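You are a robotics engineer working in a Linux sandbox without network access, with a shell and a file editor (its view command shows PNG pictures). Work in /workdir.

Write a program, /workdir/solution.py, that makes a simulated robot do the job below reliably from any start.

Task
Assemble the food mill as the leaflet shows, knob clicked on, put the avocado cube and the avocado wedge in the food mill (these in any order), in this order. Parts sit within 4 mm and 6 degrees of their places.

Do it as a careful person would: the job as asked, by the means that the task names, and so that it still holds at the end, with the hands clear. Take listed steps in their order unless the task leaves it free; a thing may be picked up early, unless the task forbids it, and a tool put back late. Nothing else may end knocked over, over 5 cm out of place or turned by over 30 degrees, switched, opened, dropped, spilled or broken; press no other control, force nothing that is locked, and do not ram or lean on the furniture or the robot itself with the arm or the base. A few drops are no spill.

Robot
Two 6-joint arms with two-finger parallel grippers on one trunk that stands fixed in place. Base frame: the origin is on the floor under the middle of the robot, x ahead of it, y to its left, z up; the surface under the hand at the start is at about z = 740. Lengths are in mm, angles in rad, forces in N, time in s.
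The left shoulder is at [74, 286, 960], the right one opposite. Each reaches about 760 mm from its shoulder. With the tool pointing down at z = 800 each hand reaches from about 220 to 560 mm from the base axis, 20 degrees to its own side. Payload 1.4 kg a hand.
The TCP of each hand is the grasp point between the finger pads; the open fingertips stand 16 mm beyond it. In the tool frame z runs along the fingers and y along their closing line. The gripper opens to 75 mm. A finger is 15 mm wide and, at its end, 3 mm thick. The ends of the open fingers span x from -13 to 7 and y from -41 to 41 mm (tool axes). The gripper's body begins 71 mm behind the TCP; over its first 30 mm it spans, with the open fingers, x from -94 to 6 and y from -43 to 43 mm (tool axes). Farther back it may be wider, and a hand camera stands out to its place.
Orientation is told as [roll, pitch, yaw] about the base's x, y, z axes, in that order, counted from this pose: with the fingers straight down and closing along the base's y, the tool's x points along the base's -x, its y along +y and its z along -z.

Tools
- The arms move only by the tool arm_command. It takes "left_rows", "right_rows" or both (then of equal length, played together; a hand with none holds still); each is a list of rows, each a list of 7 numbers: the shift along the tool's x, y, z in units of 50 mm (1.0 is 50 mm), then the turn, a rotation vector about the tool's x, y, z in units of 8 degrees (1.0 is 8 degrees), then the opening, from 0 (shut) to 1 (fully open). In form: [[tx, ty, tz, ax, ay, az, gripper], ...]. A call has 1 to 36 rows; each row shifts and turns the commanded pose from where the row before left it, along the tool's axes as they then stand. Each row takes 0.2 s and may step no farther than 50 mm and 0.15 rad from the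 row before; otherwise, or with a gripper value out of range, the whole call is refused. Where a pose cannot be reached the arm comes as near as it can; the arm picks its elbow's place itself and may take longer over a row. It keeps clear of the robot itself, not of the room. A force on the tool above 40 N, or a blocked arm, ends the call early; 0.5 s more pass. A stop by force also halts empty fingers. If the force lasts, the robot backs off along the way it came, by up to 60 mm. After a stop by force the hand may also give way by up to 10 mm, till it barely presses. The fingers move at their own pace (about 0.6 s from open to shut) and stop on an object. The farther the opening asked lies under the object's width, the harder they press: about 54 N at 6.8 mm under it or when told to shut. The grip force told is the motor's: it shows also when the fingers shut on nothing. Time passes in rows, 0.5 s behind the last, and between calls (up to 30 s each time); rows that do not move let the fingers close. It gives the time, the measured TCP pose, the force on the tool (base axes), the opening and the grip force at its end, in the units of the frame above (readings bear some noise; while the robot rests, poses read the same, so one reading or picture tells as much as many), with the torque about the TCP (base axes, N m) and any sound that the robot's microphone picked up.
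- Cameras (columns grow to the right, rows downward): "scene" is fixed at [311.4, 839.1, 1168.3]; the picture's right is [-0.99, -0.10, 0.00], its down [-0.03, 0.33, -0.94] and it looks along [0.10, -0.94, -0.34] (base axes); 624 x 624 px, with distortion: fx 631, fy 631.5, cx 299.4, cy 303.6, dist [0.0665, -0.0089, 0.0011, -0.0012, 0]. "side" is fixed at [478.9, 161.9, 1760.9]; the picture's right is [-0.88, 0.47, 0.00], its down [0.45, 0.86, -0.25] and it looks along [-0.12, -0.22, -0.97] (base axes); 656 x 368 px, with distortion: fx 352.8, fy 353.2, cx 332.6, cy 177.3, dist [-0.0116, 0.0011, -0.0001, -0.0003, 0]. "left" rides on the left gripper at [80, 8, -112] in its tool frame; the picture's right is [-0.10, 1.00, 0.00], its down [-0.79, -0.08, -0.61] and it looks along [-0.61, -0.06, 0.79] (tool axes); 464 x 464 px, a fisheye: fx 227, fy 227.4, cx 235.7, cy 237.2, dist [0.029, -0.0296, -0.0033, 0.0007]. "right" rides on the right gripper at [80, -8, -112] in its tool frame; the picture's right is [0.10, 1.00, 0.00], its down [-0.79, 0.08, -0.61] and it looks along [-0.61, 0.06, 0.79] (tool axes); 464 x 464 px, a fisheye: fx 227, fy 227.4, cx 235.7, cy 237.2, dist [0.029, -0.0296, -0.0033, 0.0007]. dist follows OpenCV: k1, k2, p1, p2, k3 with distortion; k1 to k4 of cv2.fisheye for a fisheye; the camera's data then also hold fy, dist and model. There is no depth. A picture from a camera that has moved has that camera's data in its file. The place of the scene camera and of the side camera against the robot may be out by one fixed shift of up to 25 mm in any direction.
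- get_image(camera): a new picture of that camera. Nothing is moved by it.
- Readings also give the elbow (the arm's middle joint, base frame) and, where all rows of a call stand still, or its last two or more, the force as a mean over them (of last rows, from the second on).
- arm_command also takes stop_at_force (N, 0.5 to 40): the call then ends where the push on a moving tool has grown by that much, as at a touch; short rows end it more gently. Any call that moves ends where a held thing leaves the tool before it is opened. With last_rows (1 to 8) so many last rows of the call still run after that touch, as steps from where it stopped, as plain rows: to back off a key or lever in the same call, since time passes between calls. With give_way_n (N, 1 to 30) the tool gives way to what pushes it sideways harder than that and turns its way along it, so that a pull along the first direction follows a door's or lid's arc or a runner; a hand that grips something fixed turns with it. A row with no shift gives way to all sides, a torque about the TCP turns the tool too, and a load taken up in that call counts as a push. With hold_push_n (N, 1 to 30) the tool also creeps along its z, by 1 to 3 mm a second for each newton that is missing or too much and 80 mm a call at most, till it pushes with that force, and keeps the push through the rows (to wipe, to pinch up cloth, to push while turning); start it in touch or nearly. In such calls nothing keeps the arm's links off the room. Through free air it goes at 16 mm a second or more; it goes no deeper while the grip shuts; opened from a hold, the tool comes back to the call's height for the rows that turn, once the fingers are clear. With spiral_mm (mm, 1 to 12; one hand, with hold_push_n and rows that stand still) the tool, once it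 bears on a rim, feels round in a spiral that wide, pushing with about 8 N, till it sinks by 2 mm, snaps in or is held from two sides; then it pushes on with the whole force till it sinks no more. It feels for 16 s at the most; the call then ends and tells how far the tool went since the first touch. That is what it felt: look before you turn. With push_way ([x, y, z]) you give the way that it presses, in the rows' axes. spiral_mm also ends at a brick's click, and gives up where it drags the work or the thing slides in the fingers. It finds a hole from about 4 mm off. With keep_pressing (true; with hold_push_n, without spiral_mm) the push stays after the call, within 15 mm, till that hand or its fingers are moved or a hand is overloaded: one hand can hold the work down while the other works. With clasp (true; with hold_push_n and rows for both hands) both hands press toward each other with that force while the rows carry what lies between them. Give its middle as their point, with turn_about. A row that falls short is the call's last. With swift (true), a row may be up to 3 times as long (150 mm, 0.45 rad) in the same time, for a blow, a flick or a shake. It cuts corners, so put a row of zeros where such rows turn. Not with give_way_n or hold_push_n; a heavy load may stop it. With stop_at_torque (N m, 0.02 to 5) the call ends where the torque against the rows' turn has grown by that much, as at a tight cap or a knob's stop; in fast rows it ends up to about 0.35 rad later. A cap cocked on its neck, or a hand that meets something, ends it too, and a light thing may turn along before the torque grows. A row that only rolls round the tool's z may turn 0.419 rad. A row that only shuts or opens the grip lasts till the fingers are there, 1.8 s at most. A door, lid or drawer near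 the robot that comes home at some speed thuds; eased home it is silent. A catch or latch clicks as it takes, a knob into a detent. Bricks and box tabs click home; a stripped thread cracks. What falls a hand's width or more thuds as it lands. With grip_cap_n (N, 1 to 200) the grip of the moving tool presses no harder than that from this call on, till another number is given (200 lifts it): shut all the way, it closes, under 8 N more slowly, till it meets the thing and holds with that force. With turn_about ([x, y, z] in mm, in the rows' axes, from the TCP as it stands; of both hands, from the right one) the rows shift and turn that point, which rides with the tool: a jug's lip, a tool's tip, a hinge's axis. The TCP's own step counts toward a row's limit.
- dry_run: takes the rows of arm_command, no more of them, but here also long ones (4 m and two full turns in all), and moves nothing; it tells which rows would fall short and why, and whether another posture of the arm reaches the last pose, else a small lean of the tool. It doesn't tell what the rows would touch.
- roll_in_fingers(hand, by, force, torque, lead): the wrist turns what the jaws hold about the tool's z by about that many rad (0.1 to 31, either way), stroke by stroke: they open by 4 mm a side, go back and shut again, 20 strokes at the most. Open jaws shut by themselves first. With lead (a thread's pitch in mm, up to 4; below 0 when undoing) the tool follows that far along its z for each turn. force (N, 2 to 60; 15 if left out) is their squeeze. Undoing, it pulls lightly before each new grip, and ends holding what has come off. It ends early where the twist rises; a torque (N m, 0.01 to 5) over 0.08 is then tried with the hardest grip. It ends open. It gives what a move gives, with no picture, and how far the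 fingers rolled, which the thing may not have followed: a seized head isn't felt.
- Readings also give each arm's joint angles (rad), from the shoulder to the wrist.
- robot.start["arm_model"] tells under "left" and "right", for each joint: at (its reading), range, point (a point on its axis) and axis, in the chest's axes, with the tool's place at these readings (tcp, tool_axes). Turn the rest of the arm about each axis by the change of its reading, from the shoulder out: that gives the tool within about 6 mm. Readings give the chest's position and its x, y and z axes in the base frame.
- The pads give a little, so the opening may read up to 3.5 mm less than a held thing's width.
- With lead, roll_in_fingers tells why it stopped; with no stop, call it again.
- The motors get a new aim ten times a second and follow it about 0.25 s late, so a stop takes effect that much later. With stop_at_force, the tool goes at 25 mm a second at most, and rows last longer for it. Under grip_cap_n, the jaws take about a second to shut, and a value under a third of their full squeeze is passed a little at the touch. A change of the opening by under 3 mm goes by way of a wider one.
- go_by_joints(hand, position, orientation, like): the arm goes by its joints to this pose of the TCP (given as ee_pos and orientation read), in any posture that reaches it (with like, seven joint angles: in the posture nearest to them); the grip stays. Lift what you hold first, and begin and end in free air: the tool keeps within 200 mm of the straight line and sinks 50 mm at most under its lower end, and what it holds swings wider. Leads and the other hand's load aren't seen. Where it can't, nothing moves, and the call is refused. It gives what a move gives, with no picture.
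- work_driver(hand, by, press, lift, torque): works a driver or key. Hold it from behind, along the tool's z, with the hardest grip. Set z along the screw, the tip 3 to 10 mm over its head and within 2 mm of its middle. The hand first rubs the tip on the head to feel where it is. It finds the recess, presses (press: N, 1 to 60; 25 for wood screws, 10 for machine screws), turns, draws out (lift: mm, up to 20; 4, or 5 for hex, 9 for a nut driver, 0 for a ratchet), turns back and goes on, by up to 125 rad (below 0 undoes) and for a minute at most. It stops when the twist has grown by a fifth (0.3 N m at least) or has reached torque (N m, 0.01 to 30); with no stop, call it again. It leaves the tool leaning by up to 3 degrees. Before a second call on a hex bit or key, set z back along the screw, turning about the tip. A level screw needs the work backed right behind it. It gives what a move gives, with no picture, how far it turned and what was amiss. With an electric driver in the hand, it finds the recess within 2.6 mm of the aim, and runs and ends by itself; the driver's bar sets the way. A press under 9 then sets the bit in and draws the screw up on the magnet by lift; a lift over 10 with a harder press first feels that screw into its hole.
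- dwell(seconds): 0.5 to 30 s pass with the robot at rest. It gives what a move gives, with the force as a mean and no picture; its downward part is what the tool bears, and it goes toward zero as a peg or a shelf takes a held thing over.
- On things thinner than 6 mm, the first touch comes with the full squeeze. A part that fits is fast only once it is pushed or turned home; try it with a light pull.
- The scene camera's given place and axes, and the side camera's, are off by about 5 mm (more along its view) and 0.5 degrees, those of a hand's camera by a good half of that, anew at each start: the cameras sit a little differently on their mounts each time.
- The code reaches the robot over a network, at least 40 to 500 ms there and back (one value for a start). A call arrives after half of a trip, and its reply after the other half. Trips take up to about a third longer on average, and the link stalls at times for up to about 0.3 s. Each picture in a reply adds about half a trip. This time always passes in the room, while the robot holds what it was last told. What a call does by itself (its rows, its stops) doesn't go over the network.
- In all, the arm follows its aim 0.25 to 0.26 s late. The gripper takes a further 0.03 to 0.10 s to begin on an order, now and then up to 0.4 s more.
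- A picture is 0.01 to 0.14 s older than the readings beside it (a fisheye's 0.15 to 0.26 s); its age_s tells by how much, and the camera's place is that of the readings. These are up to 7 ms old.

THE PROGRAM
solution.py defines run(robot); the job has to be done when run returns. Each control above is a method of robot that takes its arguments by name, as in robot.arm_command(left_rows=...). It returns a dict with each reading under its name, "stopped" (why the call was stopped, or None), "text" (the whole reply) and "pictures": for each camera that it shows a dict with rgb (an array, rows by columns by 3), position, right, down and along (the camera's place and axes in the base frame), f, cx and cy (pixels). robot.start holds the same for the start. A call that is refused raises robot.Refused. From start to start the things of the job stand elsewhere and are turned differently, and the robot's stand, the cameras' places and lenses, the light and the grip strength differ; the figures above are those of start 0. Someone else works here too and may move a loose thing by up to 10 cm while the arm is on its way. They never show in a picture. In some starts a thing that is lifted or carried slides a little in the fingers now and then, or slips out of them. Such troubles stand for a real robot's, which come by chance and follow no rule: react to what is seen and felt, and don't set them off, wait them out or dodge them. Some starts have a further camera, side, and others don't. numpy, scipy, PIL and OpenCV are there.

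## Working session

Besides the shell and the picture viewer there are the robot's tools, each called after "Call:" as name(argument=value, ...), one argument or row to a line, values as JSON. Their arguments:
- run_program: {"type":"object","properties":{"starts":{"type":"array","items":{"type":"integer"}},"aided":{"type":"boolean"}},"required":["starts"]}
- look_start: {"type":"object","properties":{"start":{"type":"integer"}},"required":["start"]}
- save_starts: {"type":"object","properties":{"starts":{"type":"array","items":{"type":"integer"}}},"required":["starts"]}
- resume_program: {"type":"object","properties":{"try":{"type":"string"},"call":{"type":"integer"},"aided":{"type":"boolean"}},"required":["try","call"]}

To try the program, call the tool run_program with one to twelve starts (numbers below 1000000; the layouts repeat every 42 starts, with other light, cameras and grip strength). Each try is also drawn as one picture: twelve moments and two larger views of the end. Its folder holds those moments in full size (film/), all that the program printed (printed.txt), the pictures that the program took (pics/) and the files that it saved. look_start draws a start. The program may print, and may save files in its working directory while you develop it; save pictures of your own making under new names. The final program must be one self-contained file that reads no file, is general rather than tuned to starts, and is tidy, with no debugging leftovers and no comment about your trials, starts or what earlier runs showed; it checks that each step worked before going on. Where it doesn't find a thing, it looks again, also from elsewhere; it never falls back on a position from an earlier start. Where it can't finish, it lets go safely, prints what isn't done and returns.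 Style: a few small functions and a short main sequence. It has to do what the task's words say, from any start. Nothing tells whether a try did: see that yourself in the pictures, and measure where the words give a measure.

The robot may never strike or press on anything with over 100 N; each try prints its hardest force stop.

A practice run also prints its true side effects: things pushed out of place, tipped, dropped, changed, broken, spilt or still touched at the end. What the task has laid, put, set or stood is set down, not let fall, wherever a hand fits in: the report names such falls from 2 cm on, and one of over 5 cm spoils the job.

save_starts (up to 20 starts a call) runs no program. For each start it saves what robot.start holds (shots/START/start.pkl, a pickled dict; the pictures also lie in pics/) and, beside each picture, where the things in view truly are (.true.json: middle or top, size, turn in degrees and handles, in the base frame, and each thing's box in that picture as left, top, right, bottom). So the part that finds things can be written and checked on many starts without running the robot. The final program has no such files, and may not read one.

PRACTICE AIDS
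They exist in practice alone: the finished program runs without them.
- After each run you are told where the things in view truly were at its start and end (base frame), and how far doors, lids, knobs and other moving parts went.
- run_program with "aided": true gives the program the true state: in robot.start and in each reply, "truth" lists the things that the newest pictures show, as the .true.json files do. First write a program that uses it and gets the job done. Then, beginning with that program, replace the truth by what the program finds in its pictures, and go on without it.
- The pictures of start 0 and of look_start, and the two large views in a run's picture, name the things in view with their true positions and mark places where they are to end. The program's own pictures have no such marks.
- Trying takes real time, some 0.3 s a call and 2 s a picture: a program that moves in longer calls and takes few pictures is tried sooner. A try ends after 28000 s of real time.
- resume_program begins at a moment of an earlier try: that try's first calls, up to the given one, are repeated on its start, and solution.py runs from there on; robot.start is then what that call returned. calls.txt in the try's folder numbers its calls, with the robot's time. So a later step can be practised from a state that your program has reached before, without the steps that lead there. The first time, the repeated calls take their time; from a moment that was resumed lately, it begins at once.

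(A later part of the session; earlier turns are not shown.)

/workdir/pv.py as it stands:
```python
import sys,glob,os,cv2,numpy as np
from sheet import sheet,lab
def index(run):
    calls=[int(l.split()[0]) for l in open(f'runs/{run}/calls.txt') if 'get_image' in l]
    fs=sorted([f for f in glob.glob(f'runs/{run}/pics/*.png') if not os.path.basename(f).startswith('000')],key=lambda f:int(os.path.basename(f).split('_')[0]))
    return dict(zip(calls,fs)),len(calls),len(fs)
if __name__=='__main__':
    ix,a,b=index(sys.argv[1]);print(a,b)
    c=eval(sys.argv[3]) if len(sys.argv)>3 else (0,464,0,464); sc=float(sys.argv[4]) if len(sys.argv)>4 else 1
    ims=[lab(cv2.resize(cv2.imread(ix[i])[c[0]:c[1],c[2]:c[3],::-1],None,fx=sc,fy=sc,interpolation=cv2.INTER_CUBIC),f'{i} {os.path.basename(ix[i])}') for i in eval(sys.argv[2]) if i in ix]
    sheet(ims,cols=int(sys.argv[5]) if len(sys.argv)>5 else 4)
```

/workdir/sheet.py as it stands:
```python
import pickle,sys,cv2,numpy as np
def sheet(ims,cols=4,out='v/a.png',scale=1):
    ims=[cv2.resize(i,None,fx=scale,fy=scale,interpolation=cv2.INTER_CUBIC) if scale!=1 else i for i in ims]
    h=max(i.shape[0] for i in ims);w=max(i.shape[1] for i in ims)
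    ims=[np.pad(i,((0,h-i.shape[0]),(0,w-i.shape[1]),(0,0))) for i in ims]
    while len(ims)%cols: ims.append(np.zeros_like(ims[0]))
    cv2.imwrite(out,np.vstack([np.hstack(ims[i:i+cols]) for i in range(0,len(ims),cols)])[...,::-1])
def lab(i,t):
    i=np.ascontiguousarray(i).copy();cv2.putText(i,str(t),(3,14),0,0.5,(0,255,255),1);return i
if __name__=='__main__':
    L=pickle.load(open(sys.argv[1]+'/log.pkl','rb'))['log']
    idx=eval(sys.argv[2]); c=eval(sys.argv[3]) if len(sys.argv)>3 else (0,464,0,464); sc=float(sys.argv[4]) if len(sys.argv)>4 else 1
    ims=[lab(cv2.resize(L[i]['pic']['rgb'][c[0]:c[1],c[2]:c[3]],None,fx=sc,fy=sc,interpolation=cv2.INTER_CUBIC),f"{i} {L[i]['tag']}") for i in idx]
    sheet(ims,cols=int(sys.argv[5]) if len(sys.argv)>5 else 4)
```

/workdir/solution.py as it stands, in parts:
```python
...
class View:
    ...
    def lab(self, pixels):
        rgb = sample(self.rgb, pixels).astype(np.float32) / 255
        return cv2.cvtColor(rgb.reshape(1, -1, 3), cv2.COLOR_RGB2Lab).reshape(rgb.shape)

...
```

Call:
run_program(
  starts=[421,423,429,430,432,434,435,437,438,439],
)

```text
start 421: the program ran to its end; ended at 612 s after 363 calls; force stops 0; side effects: none; picture: runs/048_start421/film.png
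truly, at the start (base frame, mm): yellow pudding basin middle [353.0, -87.0, 776.0], turned 166.0 degrees; mill hopper middle [358.0, 172.0, 774.0], turned 154.0 degrees; sieve disc middle [545.0, -276.0, 793.0], turned 84.0 degrees; crank paddle middle [318.0, -388.0, 767.0], turned 33.0 degrees; coil spring middle [547.0, -140.0, 750.0], turned 15.0 degrees; lock knob middle [378.0, -408.0, 749.0], turned -177.0 degrees; avocado cube middle [263.0, -239.0, 756.0], turned -109.0 degrees; food mill top [393.0, 155.0, 765.0], turned 64.0 degrees; avocado wedge middle [250.0, -296.0, 756.0], turned -97.0 degrees; blue tasting dish middle [257.0, -267.0, 744.0], turned -103.0 degrees; oak peg board middle [400.0, -272.0, 757.0], turned -90.0 degrees; condensed milk tin middle [297.0, -475.0, 773.0], turned -90.0 degrees; sprinkles jar middle [382.0, -475.0, 777.0], turned -90.0 degrees; chocolate tub middle [507.0, -397.0, 767.0], turned -90.0 degrees; vanilla bottle middle [460.0, -483.0, 781.0], turned -90.0 degrees; wafer box middle [540.0, -483.0, 780.0], turned -90.0 degrees
truly, at the end (base frame, mm): yellow pudding basin middle [353.0, -87.0, 776.0], turned 166.0 degrees; mill hopper middle [329.0, -58.0, 810.0], turned 130.0 degrees; sieve disc middle [354.0, -87.0, 833.0], turned 75.0 degrees; crank paddle middle [354.0, -79.0, 834.0], turned 92.0 degrees; coil spring middle [353.0, -87.0, 865.0], turned -18.0 degrees; lock knob middle [354.0, -87.0, 885.0], turned -118.0 degrees; avocado cube middle [334.0, -65.0, 798.0], turned -96.0 degrees; food mill top [354.0, -87.0, 802.0], turned 40.0 degrees; avocado wedge middle [333.0, -109.0, 802.0], turned 28.0 degrees; condensed milk tin middle [297.0, -475.0, 773.0], turned -90.0 degrees; sprinkles jar middle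 [382.0, -475.0, 777.0], turned -90.0 degrees; blue tasting dish middle [256.0, -267.0, 744.0], turned -104.0 degrees; vanilla bottle middle [460.0, -483.0, 781.0], turned -90.0 degrees; oak peg board middle [400.0, -272.0, 757.0], turned -90.0 degrees; can lid middle [430.0, 520.0, 752.0], turned -90.0 degrees; chocolate tub middle [507.0, -397.0, 767.0], turned -90.0 degrees
truly, parts that move: brown carton left bottom flap turns from 90 (shut) to 0 (open) degrees: 0 at the start, 0 to 0 on the way, 0 at the end
The mill is assembled and both pieces of avocado are in it.

start 423: the program ran to its end; ended at 610 s after 363 calls; force stops 0; side effects: none; picture: runs/048_start423/film.png
truly, at the start (base frame, mm): yellow pudding basin middle [368.0, 42.0, 776.0], turned 22.0 degrees; mill hopper middle [471.0, 313.0, 774.0], turned 74.0 degrees; sieve disc middle [582.0, -123.0, 793.0], turned -89.0 degrees; crank paddle middle [463.0, -159.0, 800.0], turned -6.0 degrees; coil spring middle [332.0, -263.0, 750.0], turned 116.0 degrees; lock knob middle [280.0, -212.0, 749.0], turned 109.0 degrees; avocado cube middle [546.0, 36.0, 756.0], turned -114.0 degrees; food mill top [461.0, 276.0, 765.0], turned -16.0 degrees; avocado wedge middle [528.0, -20.0, 756.0], turned -102.0 degrees; oak peg board middle [449.0, -186.0, 757.0], turned -96.0 degrees; condensed milk tin middle [347.0, -375.0, 773.0], turned -90.0 degrees; sprinkles jar middle [432.0, -375.0, 777.0], turned -90.0 degrees; chocolate tub middle [557.0, -297.0, 767.0], turned -90.0 degrees; blue tasting dish middle [537.0, 8.0, 744.0], turned -108.0 degrees; vanilla bottle middle [510.0, -383.0, 781.0], turned -90.0 degrees; wafer box middle [590.0, -383.0, 780.0], turned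 -90.0 degrees
truly, at the end (base frame, mm): yellow pudding basin middle [368.0, 42.0, 776.0], turned 22.0 degrees; mill hopper middle [349.0, 10.0, 810.0], turned -121.0 degrees; sieve disc middle [367.0, 42.0, 833.0], turned -50.0 degrees; crank paddle middle [374.0, 47.0, 834.0], turned 39.0 degrees; coil spring middle [368.0, 41.0, 865.0], turned 109.0 degrees; lock knob middle [367.0, 42.0, 885.0], turned 80.0 degrees; avocado cube middle [334.0, 37.0, 803.0], turned -172.0 degrees; food mill top [368.0, 42.0, 802.0], turned 149.0 degrees; avocado wedge middle [366.0, 11.0, 812.0], turned 72.0 degrees; condensed milk tin middle [347.0, -375.0, 773.0], turned -90.0 degrees; sprinkles jar middle [432.0, -375.0, 777.0], turned -90.0 degrees; brown carton left bottom flap middle [360.0, -515.0, 748.0], turned to 0.0 degrees (shut 90.0, open 0.0); brown carton front bottom flap middle [356.0, -540.0, 742.0], turned to 0.0 degrees (shut 90.0, open 0.0); vanilla bottle middle [510.0, -383.0, 781.0], turned -90.0 degrees; brown carton left wall middle [450.0, -515.0, 748.0], turned to 2.0 degrees (shut 90.0, open 0.0); brown carton middle [450.0, -540.0, 742.0], turned -90.0 degrees
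truly, parts that move: brown carton left bottom flap turns from 90 (shut) to 0 (open) degrees: 0 at the start, 0 to 0 on the way, 0 at the end; brown carton front bottom flap turns from 90 (shut) to 0 (open) degrees: 0 at the start, 0 to 0 on the way, 0 at the end; brown carton left wall turns from 90 (shut) to 0 (open) degrees: 2 at the start, 2 to 2 on the way, 2 at the end; brown carton left top flap turns from 90 (shut) to 0 (open) degrees: 0 at the start, 0 to 0 on the way, 0 at the end
The mill is assembled and both pieces of avocado are in it.

start 429: the program ran to its end; ended at 764 s after 390 calls; force stops 0; side effects: none; picture: runs/048_start429/film.png
truly, at the start (base frame, mm): yellow pudding basin middle [445.0, 28.0, 776.0], turned 16.0 degrees; mill hopper middle [452.0, 248.0, 774.0], turned -164.0 degrees; sieve disc middle [586.0, -154.0, 793.0], turned -98.0 degrees; crank paddle middle [497.0, -182.0, 773.0], turned 51.0 degrees; coil spring middle [301.0, 3.0, 750.0], turned 105.0 degrees; lock knob middle [624.0, 38.0, 749.0], turned 31.0 degrees; avocado cube middle [320.0, -206.0, 756.0], turned 97.0 degrees; food mill top [488.0, 259.0, 765.0], turned 106.0 degrees; avocado wedge middle [307.0, -149.0, 756.0], turned 109.0 degrees; blue tasting dish middle [314.0, -178.0, 744.0], turned 103.0 degrees; oak peg board middle [450.0, -172.0, 757.0], turned -90.0 degrees; condensed milk tin middle [347.0, -375.0, 773.0], turned -90.0 degrees; sprinkles jar middle [432.0, -375.0, 777.0], turned -90.0 degrees; chocolate tub middle [557.0, -297.0, 767.0], turned -90.0 degrees; vanilla bottle middle [510.0, -383.0, 781.0], turned -90.0 degrees; wafer box middle [590.0, -383.0, 780.0], turned -90.0 degrees
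truly, at the end (base frame, mm): yellow pudding basin middle [445.0, 28.0, 776.0], turned 16.0 degrees; mill hopper middle [420.0, 58.0, 810.0], turned 128.0 degrees; sieve disc middle [443.0, 29.0, 833.0], turned -73.0 degrees; crank paddle middle [447.0, 35.0, 834.0], turned 59.0 degrees; coil spring middle [443.0, 28.0, 865.0], turned 126.0 degrees; lock knob middle [443.0, 29.0, 885.0], turned 5.0 degrees; avocado cube middle [440.0, -2.0, 809.0], turned 178.0 degrees; food mill top [444.0, 28.0, 802.0], turned 38.0 degrees; avocado wedge middle [412.0, 19.0, 802.0], turned 26.0 degrees; condensed milk tin middle [347.0, -375.0, 773.0], turned -90.0 degrees; sprinkles jar middle [432.0, -375.0, 777.0], turned -90.0 degrees; brown carton left bottom flap middle [360.0, -515.0, 748.0], turned to 0.0 degrees (shut 90.0, open 0.0); brown carton front bottom flap middle [356.0, -540.0, 742.0], turned to 0.0 degrees (shut 90.0, open 0.0); brown carton left wall middle [450.0, -515.0, 748.0], turned to 2.0 degrees (shut 90.0, open 0.0); vanilla bottle middle [510.0, -383.0, 781.0], turned -90.0 degrees; brown carton middle [450.0, -540.0, 742.0], turned -90.0 degrees
truly, parts that move: brown carton left bottom flap turns from 90 (shut) to 0 (open) degrees: 0 at the start, 0 to 0 on the way, 0 at the end; brown carton front bottom flap turns from 90 (shut) to 0 (open) degrees: 0 at the start, 0 to 0 on the way, 0 at the end; brown carton left wall turns from 90 (shut) to 0 (open) degrees: 2 at the start, 2 to 2 on the way, 2 at the end; brown carton left top flap turns from 90 (shut) to 0 (open) degrees: 0 at the start, 0 to 0 on the way, 0 at the end
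The mill is assembled and both pieces of avocado are in it.

start 430: the program ran to its end; ended at 806 s after 391 calls; force stops 0; side effects: none; picture: runs/048_start430/film.png
truly, at the start (base frame, mm): yellow pudding basin middle [502.0, 122.0, 776.0], turned -94.0 degrees; mill hopper middle [446.0, 348.0, 774.0], turned -34.0 degrees; sieve disc middle [570.0, -43.0, 793.0], turned -82.0 degrees; crank paddle middle [348.0, 79.0, 767.0], turned -64.0 degrees; coil spring middle [330.0, -147.0, 750.0], turned 159.0 degrees; lock knob middle [611.0, -146.0, 749.0], turned 60.0 degrees; avocado cube middle [287.0, -50.0, 756.0], turned 8.0 degrees; food mill top [415.0, 369.0, 765.0], turned -124.0 degrees; avocado wedge middle [343.0, -36.0, 756.0], turned 20.0 degrees; blue tasting dish middle [315.0, -43.0, 744.0], turned 14.0 degrees; condensed milk tin middle [347.0, -275.0, 773.0], turned -90.0 degrees; oak peg board middle [450.0, -72.0, 757.0], turned -90.0 degrees; sprinkles jar middle [432.0, -275.0, 777.0], turned -90.0 degrees; vanilla bottle middle [510.0, -283.0, 781.0], turned -90.0 degrees; chocolate tub middle [557.0, -197.0, 767.0], turned -90.0 degrees; brown carton left bottom flap middle [360.0, -415.0, 748.0], turned to 0.0 degrees (shut 90.0, open 0.0)
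truly, at the end (base frame, mm): yellow pudding basin middle [502.0, 122.0, 776.0], turned -94.0 degrees; mill hopper middle [540.0, 122.0, 810.0], turned 1.0 degrees; sieve disc middle [503.0, 121.0, 833.0], turned -52.0 degrees; crank paddle middle [511.0, 121.0, 834.0], turned -1.0 degrees; coil spring middle [503.0, 121.0, 865.0], turned -167.0 degrees; lock knob middle [503.0, 121.0, 885.0], turned 66.0 degrees; avocado cube middle [516.0, 100.0, 795.0], turned 11.0 degrees; food mill top [502.0, 121.0, 802.0], turned -89.0 degrees; avocado wedge middle [474.0, 129.0, 805.0], turned -12.0 degrees; brown carton left bottom flap middle [360.0, -415.0, 748.0], turned to 0.0 degrees (shut 90.0, open 0.0); condensed milk tin middle [347.0, -275.0, 773.0], turned -90.0 degrees; brown carton front bottom flap middle [356.0, -440.0, 742.0], turned to 0.0 degrees (shut 90.0, open 0.0); sprinkles jar middle [432.0, -275.0, 777.0], turned -90.0 degrees; brown carton left wall middle [450.0, -415.0, 748.0], turned to 2.0 degrees (shut 90.0, open 0.0); brown carton middle [450.0, -440.0, 742.0], turned -90.0 degrees; brown carton back bottom flap middle [356.0, -590.0, 751.0], turned to 0.0 degrees (shut 90.0, open 0.0)
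truly, parts that move: brown carton left bottom flap turns from 90 (shut) to 0 (open) degrees: 0 at the start, 0 to 0 on the way, 0 at the end; brown carton front bottom flap turns from 90 (shut) to 0 (open) degrees: 0 at the start, 0 to 0 on the way, 0 at the end; brown carton left wall turns from 90 (shut) to 0 (open) degrees: 2 at the start, 2 to 2 on the way, 2 at the end; brown carton back bottom flap turns from 90 (shut) to 0 (open) degrees: 0 at the start, 0 to 0 on the way, 0 at the end; brown carton left top flap turns from 90 (shut) to 0 (open) degrees: 0 at the start, 0 to 0 on the way, 0 at the end; brown carton front top flap turns from 90 (shut) to 0 (open) degrees: 0 at the start, 0 to 0 on the way, 0 at the end
The mill is assembled and both pieces of avocado are in it.

start 432: the program ran to its end; ended at 754 s after 361 calls; force stops 0; side effects: none; picture: runs/048_start432/film.png
truly, at the start (base frame, mm): yellow pudding basin middle [457.0, 65.0, 776.0], turned -90.0 degrees; mill hopper middle [434.0, 298.0, 774.0], turned -125.0 degrees; sieve disc middle [582.0, -113.0, 793.0], turned -84.0 degrees; crank paddle middle [349.0, -161.0, 767.0], turned -88.0 degrees; coil spring middle [286.0, -10.0, 750.0], turned 35.0 degrees; lock knob middle [353.0, -283.0, 749.0], turned 50.0 degrees; avocado cube middle [274.0, -73.0, 756.0], turned -93.0 degrees; food mill top [455.0, 330.0, 765.0], turned 145.0 degrees; avocado wedge middle [277.0, -131.0, 756.0], turned -81.0 degrees; blue tasting dish middle [276.0, -102.0, 744.0], turned -87.0 degrees; oak peg board middle [453.0, -165.0, 757.0], turned -92.0 degrees; condensed milk tin middle [347.0, -325.0, 773.0], turned -90.0 degrees; sprinkles jar middle [432.0,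 -325.0, 777.0], turned -90.0 degrees; chocolate tub middle [557.0, -247.0, 767.0], turned -90.0 degrees; vanilla bottle middle [510.0, -333.0, 781.0], turned -90.0 degrees
truly, at the end (base frame, mm): yellow pudding basin middle [457.0, 65.0, 776.0], turned -91.0 degrees; mill hopper middle [424.0, 82.0, 810.0], turned 151.0 degrees; sieve disc middle [457.0, 63.0, 833.0], turned -64.0 degrees; crank paddle middle [465.0, 64.0, 834.0], turned 5.0 degrees; coil spring middle [456.0, 63.0, 865.0], turned 57.0 degrees; lock knob middle [457.0, 63.0, 885.0], turned 80.0 degrees; avocado cube middle [454.0, 93.0, 800.0], turned -79.0 degrees; food mill top [457.0, 64.0, 802.0], turned 61.0 degrees; avocado wedge middle [425.0, 62.0, 806.0], turned -166.0 degrees; condensed milk tin middle [347.0, -325.0, 773.0], turned -90.0 degrees; brown carton left bottom flap middle [360.0, -465.0, 748.0], turned to 0.0 degrees (shut 90.0, open 0.0); sprinkles jar middle [432.0, -325.0, 777.0], turned -90.0 degrees; brown carton front bottom flap middle [356.0, -490.0, 742.0], turned to 0.0 degrees (shut 90.0, open 0.0); brown carton left wall middle [450.0, -465.0, 748.0], turned to 2.0 degrees (shut 90.0, open 0.0); brown carton middle [450.0, -490.0, 742.0], turned -90.0 degrees; vanilla bottle middle [510.0, -333.0, 781.0], turned -90.0 degrees
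truly, parts that move: brown carton left bottom flap turns from 90 (shut) to 0 (open) degrees: 0 at the start, 0 to 0 on the way, 0 at the end; brown carton front bottom flap turns from 90 (shut) to 0 (open) degrees: 0 at the start, 0 to 0 on the way, 0 at the end; brown carton left wall turns from 90 (shut) to 0 (open) degrees: 2 at the start, 2 to 2 on the way, 2 at the end; brown carton left top flap turns from 90 (shut) to 0 (open) degrees: 0 at the start, 0 to 0 on the way, 0 at the end; brown carton front top flap turns from 90 (shut) to 0 (open) degrees: 0 at the start, 0 to 0 on the way, 0 at the end
The mill is assembled and both pieces of avocado are in it.

start 434: the program ran to its end; ended at 821 s after 460 calls; force stops 0; side effects: none; picture: runs/048_start434/film.png
truly, at the start (base frame, mm): yellow pudding basin middle [468.0, -19.0, 776.0], turned -89.0 degrees; mill hopper middle [387.0, 201.0, 774.0], turned -85.0 degrees; sieve disc middle [325.0, -262.0, 793.0], turned -20.0 degrees; crank paddle middle [556.0, -152.0, 767.0], turned 131.0 degrees; coil spring middle [560.0, -302.0, 750.0], turned 170.0 degrees; lock knob middle [380.0, -169.0, 749.0], turned 0.0 degrees; avocado cube middle [345.0, -120.0, 756.0], turned 172.0 degrees; food mill top [384.0, 239.0, 765.0], turned -175.0 degrees; avocado wedge middle [287.0, -118.0, 756.0], turned -176.0 degrees; blue tasting dish middle [316.0, -119.0, 744.0], turned 178.0 degrees; oak peg board middle [450.0, -222.0, 757.0], turned -90.0 degrees; condensed milk tin middle [347.0, -425.0, 773.0], turned -90.0 degrees; sprinkles jar middle [432.0, -425.0, 777.0], turned -90.0 degrees; chocolate tub middle [557.0, -347.0, 767.0], turned -90.0 degrees; vanilla bottle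 middle [510.0, -433.0, 781.0], turned -90.0 degrees
truly, at the end (base frame, mm): yellow pudding basin middle [468.0, -19.0, 776.0], turned -89.0 degrees; mill hopper middle [433.0, -7.0, 810.0], turned 160.0 degrees; sieve disc middle [470.0, -21.0, 833.0], turned -34.0 degrees; crank paddle middle [478.0, -23.0, 834.0], turned -19.0 degrees; coil spring middle [469.0, -21.0, 865.0], turned -160.0 degrees; lock knob middle [470.0, -21.0, 885.0], turned 59.0 degrees; avocado cube middle [472.0, 14.0, 800.0], turned 86.0 degrees; food mill top [469.0, -20.0, 802.0], turned 70.0 degrees; avocado wedge middle [439.0, -34.0, 811.0], turned -140.0 degrees; condensed milk tin middle [347.0, -425.0, 773.0], turned -90.0 degrees; sprinkles jar middle [432.0, -425.0, 777.0], turned -90.0 degrees; brown carton left bottom flap middle [360.0, -565.0, 748.0], turned to 0.0 degrees (shut 90.0, open 0.0); vanilla bottle middle [510.0, -433.0, 781.0], turned -90.0 degrees; brown carton front bottom flap middle [356.0, -590.0, 742.0], turned to 0.0 degrees (shut 90.0, open 0.0); brown carton left wall middle [450.0, -565.0, 748.0], turned to 2.0 degrees (shut 90.0, open 0.0); oak peg board middle [450.0, -222.0, 757.0], turned -90.0 degrees
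truly, parts that move: brown carton left bottom flap turns from 90 (shut) to 0 (open) degrees: 0 at the start, 0 to 0 on the way, 0 at the end; brown carton front bottom flap turns from 90 (shut) to 0 (open) degrees: 0 at the start, 0 to 0 on the way, 0 at the end; brown carton left wall turns from 90 (shut) to 0 (open) degrees: 2 at the start, 2 to 2 on the way, 2 at the end; brown carton left top flap turns from 90 (shut) to 0 (open) degrees: 0 at the start, 0 to 0 on the way, 0 at the end
Trouble: the fingers missed the spring.
The mill is assembled and both pieces of avocado are in it.

start 435: the program ran to its end; ended at 754 s after 418 calls; force stops 0; side effects: none; picture: runs/048_start435/film.png
truly, at the start (base frame, mm): yellow pudding basin middle [479.0, 5.0, 776.0], turned 170.0 degrees; mill hopper middle [386.0, 240.0, 774.0], turned 64.0 degrees; sieve disc middle [511.0, -142.0, 793.0], turned -90.0 degrees; crank paddle middle [400.0, -231.0, 773.0], turned 116.0 degrees; coil spring middle [315.0, -137.0, 750.0], turned 47.0 degrees; lock knob middle [532.0, -235.0, 749.0], turned -4.0 degrees; avocado cube middle [245.0, -119.0, 756.0], turned 86.0 degrees; food mill top [369.0, 206.0, 765.0], turned -26.0 degrees; avocado wedge middle [243.0, -61.0, 756.0], turned 98.0 degrees; oak peg board middle [400.0, -172.0, 757.0], turned -90.0 degrees; sprinkles jar middle [382.0, -375.0, 777.0], turned -90.0 degrees; condensed milk tin middle [297.0, -375.0, 773.0], turned -90.0 degrees; blue tasting dish middle [244.0, -90.0, 744.0], turned 92.0 degrees; chocolate tub middle [507.0, -297.0, 767.0], turned -90.0 degrees; vanilla bottle middle [460.0, -383.0, 781.0], turned -90.0 degrees; wafer box middle [540.0, -383.0,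 780.0], turned -90.0 degrees
truly, at the end (base frame, mm): yellow pudding basin middle [479.0, 5.0, 776.0], turned 170.0 degrees; mill hopper middle [448.0, 24.0, 810.0], turned 149.0 degrees; sieve disc middle [482.0, 4.0, 833.0], turned -72.0 degrees; crank paddle middle [489.0, 8.0, 834.0], turned 24.0 degrees; coil spring middle [482.0, 4.0, 865.0], turned 81.0 degrees; lock knob middle [482.0, 4.0, 885.0], turned 95.0 degrees; avocado cube middle [472.0, -27.0, 812.0], turned 65.0 degrees; food mill top [480.0, 5.0, 802.0], turned 59.0 degrees; avocado wedge middle [456.0, 12.0, 803.0], turned 165.0 degrees; condensed milk tin middle [297.0, -375.0, 773.0], turned -90.0 degrees; sprinkles jar middle [382.0, -375.0, 777.0], turned -90.0 degrees; brown carton left bottom flap middle [310.0, -515.0, 748.0], turned to 0.0 degrees (shut 90.0, open 0.0); vanilla bottle middle [460.0, -383.0, 781.0], turned -90.0 degrees; brown carton front bottom flap middle [306.0, -540.0, 742.0], turned to 0.0 degrees (shut 90.0, open 0.0); brown carton left wall middle [400.0, -515.0, 748.0], turned to 2.0 degrees (shut 90.0, open 0.0); brown carton middle [400.0, -540.0, 742.0], turned -90.0 degrees
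truly, parts that move: brown carton left bottom flap turns from 90 (shut) to 0 (open) degrees: 0 at the start, 0 to 0 on the way, 0 at the end; brown carton front bottom flap turns from 90 (shut) to 0 (open) degrees: 0 at the start, 0 to 0 on the way, 0 at the end; brown carton left wall turns from 90 (shut) to 0 (open) degrees: 2 at the start, 2 to 2 on the way, 2 at the end; brown carton left top flap turns from 90 (shut) to 0 (open) degrees: 0 at the start, 0 to 0 on the way, 0 at the end; brown carton front top flap turns from 90 (shut) to 0 (open) degrees: 0 at the start, 0 to 0 on the way, 0 at the end
Trouble: the hopper is not where it was.
The mill is assembled and both pieces of avocado are in it.

start 437: the program ran to its end; ended at 845 s after 450 calls; force stops 0; side effects: none; picture: runs/048_start437/film.png
truly, at the start (base frame, mm): yellow pudding basin middle [465.0, -82.0, 776.0], turned -153.0 degrees; mill hopper middle [379.0, 170.0, 774.0], turned 64.0 degrees; sieve disc middle [540.0, -243.0, 793.0], turned -84.0 degrees; crank paddle middle [319.0, -294.0, 771.0], turned -83.0 degrees; coil spring middle [294.0, -405.0, 750.0], turned -5.0 degrees; lock knob middle [540.0, -327.0, 749.0], turned 129.0 degrees; avocado cube middle [269.0, -104.0, 756.0], turned -59.0 degrees; food mill top [362.0, 136.0, 765.0], turned -26.0 degrees; avocado wedge middle [304.0, -151.0, 756.0], turned -47.0 degrees; oak peg board middle [402.0, -296.0, 757.0], turned -95.0 degrees; blue tasting dish middle [286.0, -127.0, 744.0], turned -53.0 degrees; condensed milk tin middle [297.0, -475.0, 773.0], turned -90.0 degrees; sprinkles jar middle [382.0, -475.0, 777.0], turned -90.0 degrees; chocolate tub middle [507.0, -397.0, 767.0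], turned -90.0 degrees; vanilla bottle middle [460.0, -483.0, 781.0], turned -90.0 degrees; wafer box middle [540.0, -483.0, 780.0], turned -90.0 degrees
truly, at the end (base frame, mm): yellow pudding basin middle [465.0, -82.0, 776.0], turned -153.0 degrees; mill hopper middle [495.0, -58.0, 810.0], turned 38.0 degrees; sieve disc middle [464.0, -81.0, 833.0], turned -51.0 degrees; crank paddle middle [472.0, -78.0, 834.0], turned 17.0 degrees; coil spring middle [463.0, -81.0, 865.0], turned 116.0 degrees; lock knob middle [464.0, -81.0, 885.0], turned 179.0 degrees; avocado cube middle [452.0, -56.0, 800.0], turned -58.0 degrees; food mill top [465.0, -82.0, 802.0], turned -52.0 degrees; avocado wedge middle [441.0, -91.0, 808.0], turned 35.0 degrees; condensed milk tin middle [297.0, -475.0, 773.0], turned -90.0 degrees; sprinkles jar middle [382.0, -475.0, 777.0], turned -90.0 degrees; vanilla bottle middle [460.0, -483.0, 781.0], turned -90.0 degrees; oak peg board middle [402.0, -296.0, 757.0], turned -95.0 degrees; churn bridge middle [505.0, 433.0, 759.0], turned 0.0 degrees; brown carton left bottom flap middle [310.0, -615.0, 748.0], turned to 0.0 degrees (shut 90.0, open 0.0); chocolate tub middle [507.0, -397.0, 767.0], turned -90.0 degrees
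truly, parts that move: brown carton left bottom flap turns from 90 (shut) to 0 (open) degrees: 0 at the start, 0 to 0 on the way, 0 at the end; brown carton left wall turns from 90 (shut) to 0 (open) degrees: 2 at the start, 2 to 2 on the way, 2 at the end; brown carton front bottom flap turns from 90 (shut) to 0 (open) degrees: 0 at the start, 0 to 0 on the way, 0 at the end
The mill is assembled and both pieces of avocado are in it.

start 438: the program ran to its end; ended at 841 s after 412 calls; force stops 0; side effects: none; picture: runs/048_start438/film.png
truly, at the start (base frame, mm): yellow pudding basin middle [440.0, 104.0, 776.0], turned -93.0 degrees; mill hopper middle [346.0, 348.0, 774.0], turned 35.0 degrees; sieve disc middle [523.0, -33.0, 793.0], turned -90.0 degrees; crank paddle middle [405.0, -44.0, 800.0], turned -4.0 degrees; coil spring middle [251.0, -138.0, 750.0], turned -80.0 degrees; lock knob middle [394.0, -195.0, 749.0], turned 38.0 degrees; avocado cube middle [274.0, 77.0, 756.0], turned -122.0 degrees; food mill top [315.0, 326.0, 765.0], turned -55.0 degrees; avocado wedge middle [248.0, 25.0, 756.0], turned -110.0 degrees; blue tasting dish middle [261.0, 51.0, 744.0], turned -116.0 degrees; oak peg board middle [393.0, -71.0, 757.0], turned -94.0 degrees; condensed milk tin middle [297.0, -275.0, 773.0], turned -90.0 degrees; sprinkles jar middle [382.0, -275.0, 777.0], turned -90.0 degrees; chocolate tub middle [507.0, -197.0, 767.0], turned -90.0 degrees; vanilla bottle middle [460.0, -283.0, 781.0], turned -90.0 degrees; wafer box middle [540.0, -283.0, 780.0], turned -90.0 degrees
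truly, at the end (base frame, mm): yellow pudding basin middle [440.0, 104.0, 776.0], turned -93.0 degrees; mill hopper middle [472.0, 124.0, 810.0], turned 32.0 degrees; sieve disc middle [441.0, 105.0, 833.0], turned -74.0 degrees; crank paddle middle [448.0, 103.0, 834.0], turned -17.0 degrees; coil spring middle [440.0, 106.0, 865.0], turned 27.0 degrees; lock knob middle [441.0, 105.0, 885.0], turned 97.0 degrees; avocado cube middle [415.0, 118.0, 806.0], turned -19.0 degrees; food mill top [440.0, 104.0, 802.0], turned -58.0 degrees; avocado wedge middle [450.0, 75.0, 806.0], turned -99.0 degrees; brown carton left bottom flap middle [310.0, -415.0, 748.0], turned to 0.0 degrees (shut 90.0, open 0.0); condensed milk tin middle [297.0, -275.0, 773.0], turned -90.0 degrees; brown carton front bottom flap middle [306.0, -440.0, 742.0], turned to 0.0 degrees (shut 90.0, open 0.0); sprinkles jar middle [382.0, -275.0, 777.0], turned -90.0 degrees; brown carton left wall middle [400.0, -415.0, 748.0], turned to 2.0 degrees (shut 90.0, open 0.0); brown carton middle [400.0, -440.0, 742.0], turned -90.0 degrees; vanilla bottle middle [460.0, -283.0, 781.0], turned -90.0 degrees
truly, parts that move: brown carton left bottom flap turns from 90 (shut) to 0 (open) degrees: 0 at the start, 0 to 0 on the way, 0 at the end; brown carton front bottom flap turns from 90 (shut) to 0 (open) degrees: 0 at the start, 0 to 0 on the way, 0 at the end; brown carton left wall turns from 90 (shut) to 0 (open) degrees: 2 at the start, 2 to 2 on the way, 2 at the end; brown carton left top flap turns from 90 (shut) to 0 (open) degrees: 0 at the start, 0 to 0 on the way, 0 at the end; brown carton front top flap turns from 90 (shut) to 0 (open) degrees: 0 at the start, 0 to 0 on the way,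 0 at the end
Trouble: the spring is not where it was.
The mill is assembled and both pieces of avocado are in it.

start 439: the program ran to its end; ended at 795 s after 411 calls; force stops 0; side effects: none; picture: runs/048_start439/film.png
truly, at the start (base frame, mm): yellow pudding basin middle [357.0, 73.0, 776.0], turned 88.0 degrees; mill hopper middle [550.0, 237.0, 774.0], turned 95.0 degrees; sieve disc middle [590.0, -42.0, 793.0], turned -83.0 degrees; crank paddle middle [459.0, -75.0, 800.0], turned -12.0 degrees; coil spring middle [245.0, -58.0, 750.0], turned -28.0 degrees; lock knob middle [483.0, 87.0, 749.0], turned -170.0 degrees; avocado cube middle [314.0, -129.0, 756.0], turned 78.0 degrees; food mill top [553.0, 199.0, 765.0], turned 5.0 degrees; avocado wedge middle [319.0, -72.0, 756.0], turned 90.0 degrees; blue tasting dish middle [317.0, -101.0, 744.0], turned 84.0 degrees; oak peg board middle [443.0, -100.0, 757.0], turned -102.0 degrees; condensed milk tin middle [347.0, -325.0, 773.0], turned -90.0 degrees; sprinkles jar middle [432.0, -325.0, 777.0], turned -90.0 degrees; chocolate tub middle [557.0, -247.0, 767.0], turned -90.0 degrees; vanilla bottle middle [510.0, -333.0, 781.0], turned -90.0 degrees; wafer box middle [590.0, -333.0, 780.0], turned -90.0 degrees
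truly, at the end (base frame, mm): yellow pudding basin middle [357.0, 73.0, 776.0], turned 88.0 degrees; mill hopper middle [350.0, 110.0, 810.0], turned 100.0 degrees; sieve disc middle [357.0, 71.0, 833.0], turned -41.0 degrees; crank paddle middle [363.0, 76.0, 834.0], turned 42.0 degrees; coil spring middle [358.0, 71.0, 865.0], turned 66.0 degrees; lock knob middle [357.0, 71.0, 885.0], turned 123.0 degrees; avocado cube middle [344.0, 40.0, 809.0], turned 155.0 degrees; food mill top [357.0, 73.0, 802.0], turned 10.0 degrees; avocado wedge middle [328.0, 80.0, 802.0], turned 175.0 degrees; condensed milk tin middle [347.0, -325.0, 773.0], turned -90.0 degrees; brown carton left bottom flap middle [360.0, -465.0, 748.0], turned to 0.0 degrees (shut 90.0, open 0.0); sprinkles jar middle [432.0, -325.0, 777.0], turned -90.0 degrees; brown carton front bottom flap middle [356.0, -490.0, 742.0], turned to 0.0 degrees (shut 90.0, open 0.0); brown carton left wall middle [450.0, -465.0, 748.0], turned to 2.0 degrees (shut 90.0, open 0.0); vanilla bottle middle [510.0, -333.0, 781.0], turned -90.0 degrees; brown carton back bottom flap middle [356.0, -640.0, 751.0], turned to 0.0 degrees (shut 90.0, open 0.0)
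truly, parts that move: brown carton left bottom flap turns from 90 (shut) to 0 (open) degrees: 0 at the start, 0 to 0 on the way, 0 at the end; brown carton front bottom flap turns from 90 (shut) to 0 (open) degrees: 0 at the start, 0 to 0 on the way, 0 at the end; brown carton left wall turns from 90 (shut) to 0 (open) degrees: 2 at the start, 2 to 2 on the way, 2 at the end; brown carton left top flap turns from 90 (shut) to 0 (open) degrees: 0 at the start, 0 to 0 on the way, 0 at the end; brown carton front top flap turns from 90 (shut) to 0 (open) degrees: 0 at the start, 0 to 0 on the way, 0 at the end; brown carton back bottom flap turns from 90 (shut) to 0 (open) degrees: 0 at the start, 0 to 0 on the way, 0 at the end
Trouble: the disc is not where it was.
The mill is assembled and both pieces of avocado are in it.
```

```bash
cd /workdir && cat > y5.py <<'E'
import sys,glob
from pv import *
ims=[]
for d in sorted(glob.glob(f'runs/{sys.argv[1]}_start*')):
    run=d.split('/')[1];ix=index(run)[0];im=cv2.imread(ix[max(ix)])[...,::-1]
    hsv=cv2.cvtColor(np.ascontiguousarray(im),cv2.COLOR_RGB2HSV);m=((hsv[...,0]>27)&(hsv[...,0]<50)&(hsv[...,1]>90)).astype(np.float32)
    m=cv2.GaussianBlur(m,(0,0),12)*np.exp(-((np.indices(m.shape)-np.array([170,236])[:,None,None])**2).sum(0)/2/120**2);y,x=np.unravel_index(m.argmax(),m.shape)
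    k=160/85;ims.append(lab(cv2.warpAffine(np.ascontiguousarray(im),np.array([[k,0,160-k*x],[0,k,160-k*y]]),(320,320),flags=cv2.INTER_CUBIC),run))
sheet(ims,cols=5)
E
python3 y5.py 048; cmp solution.py sol_048.py
```

```text
(no output)
```

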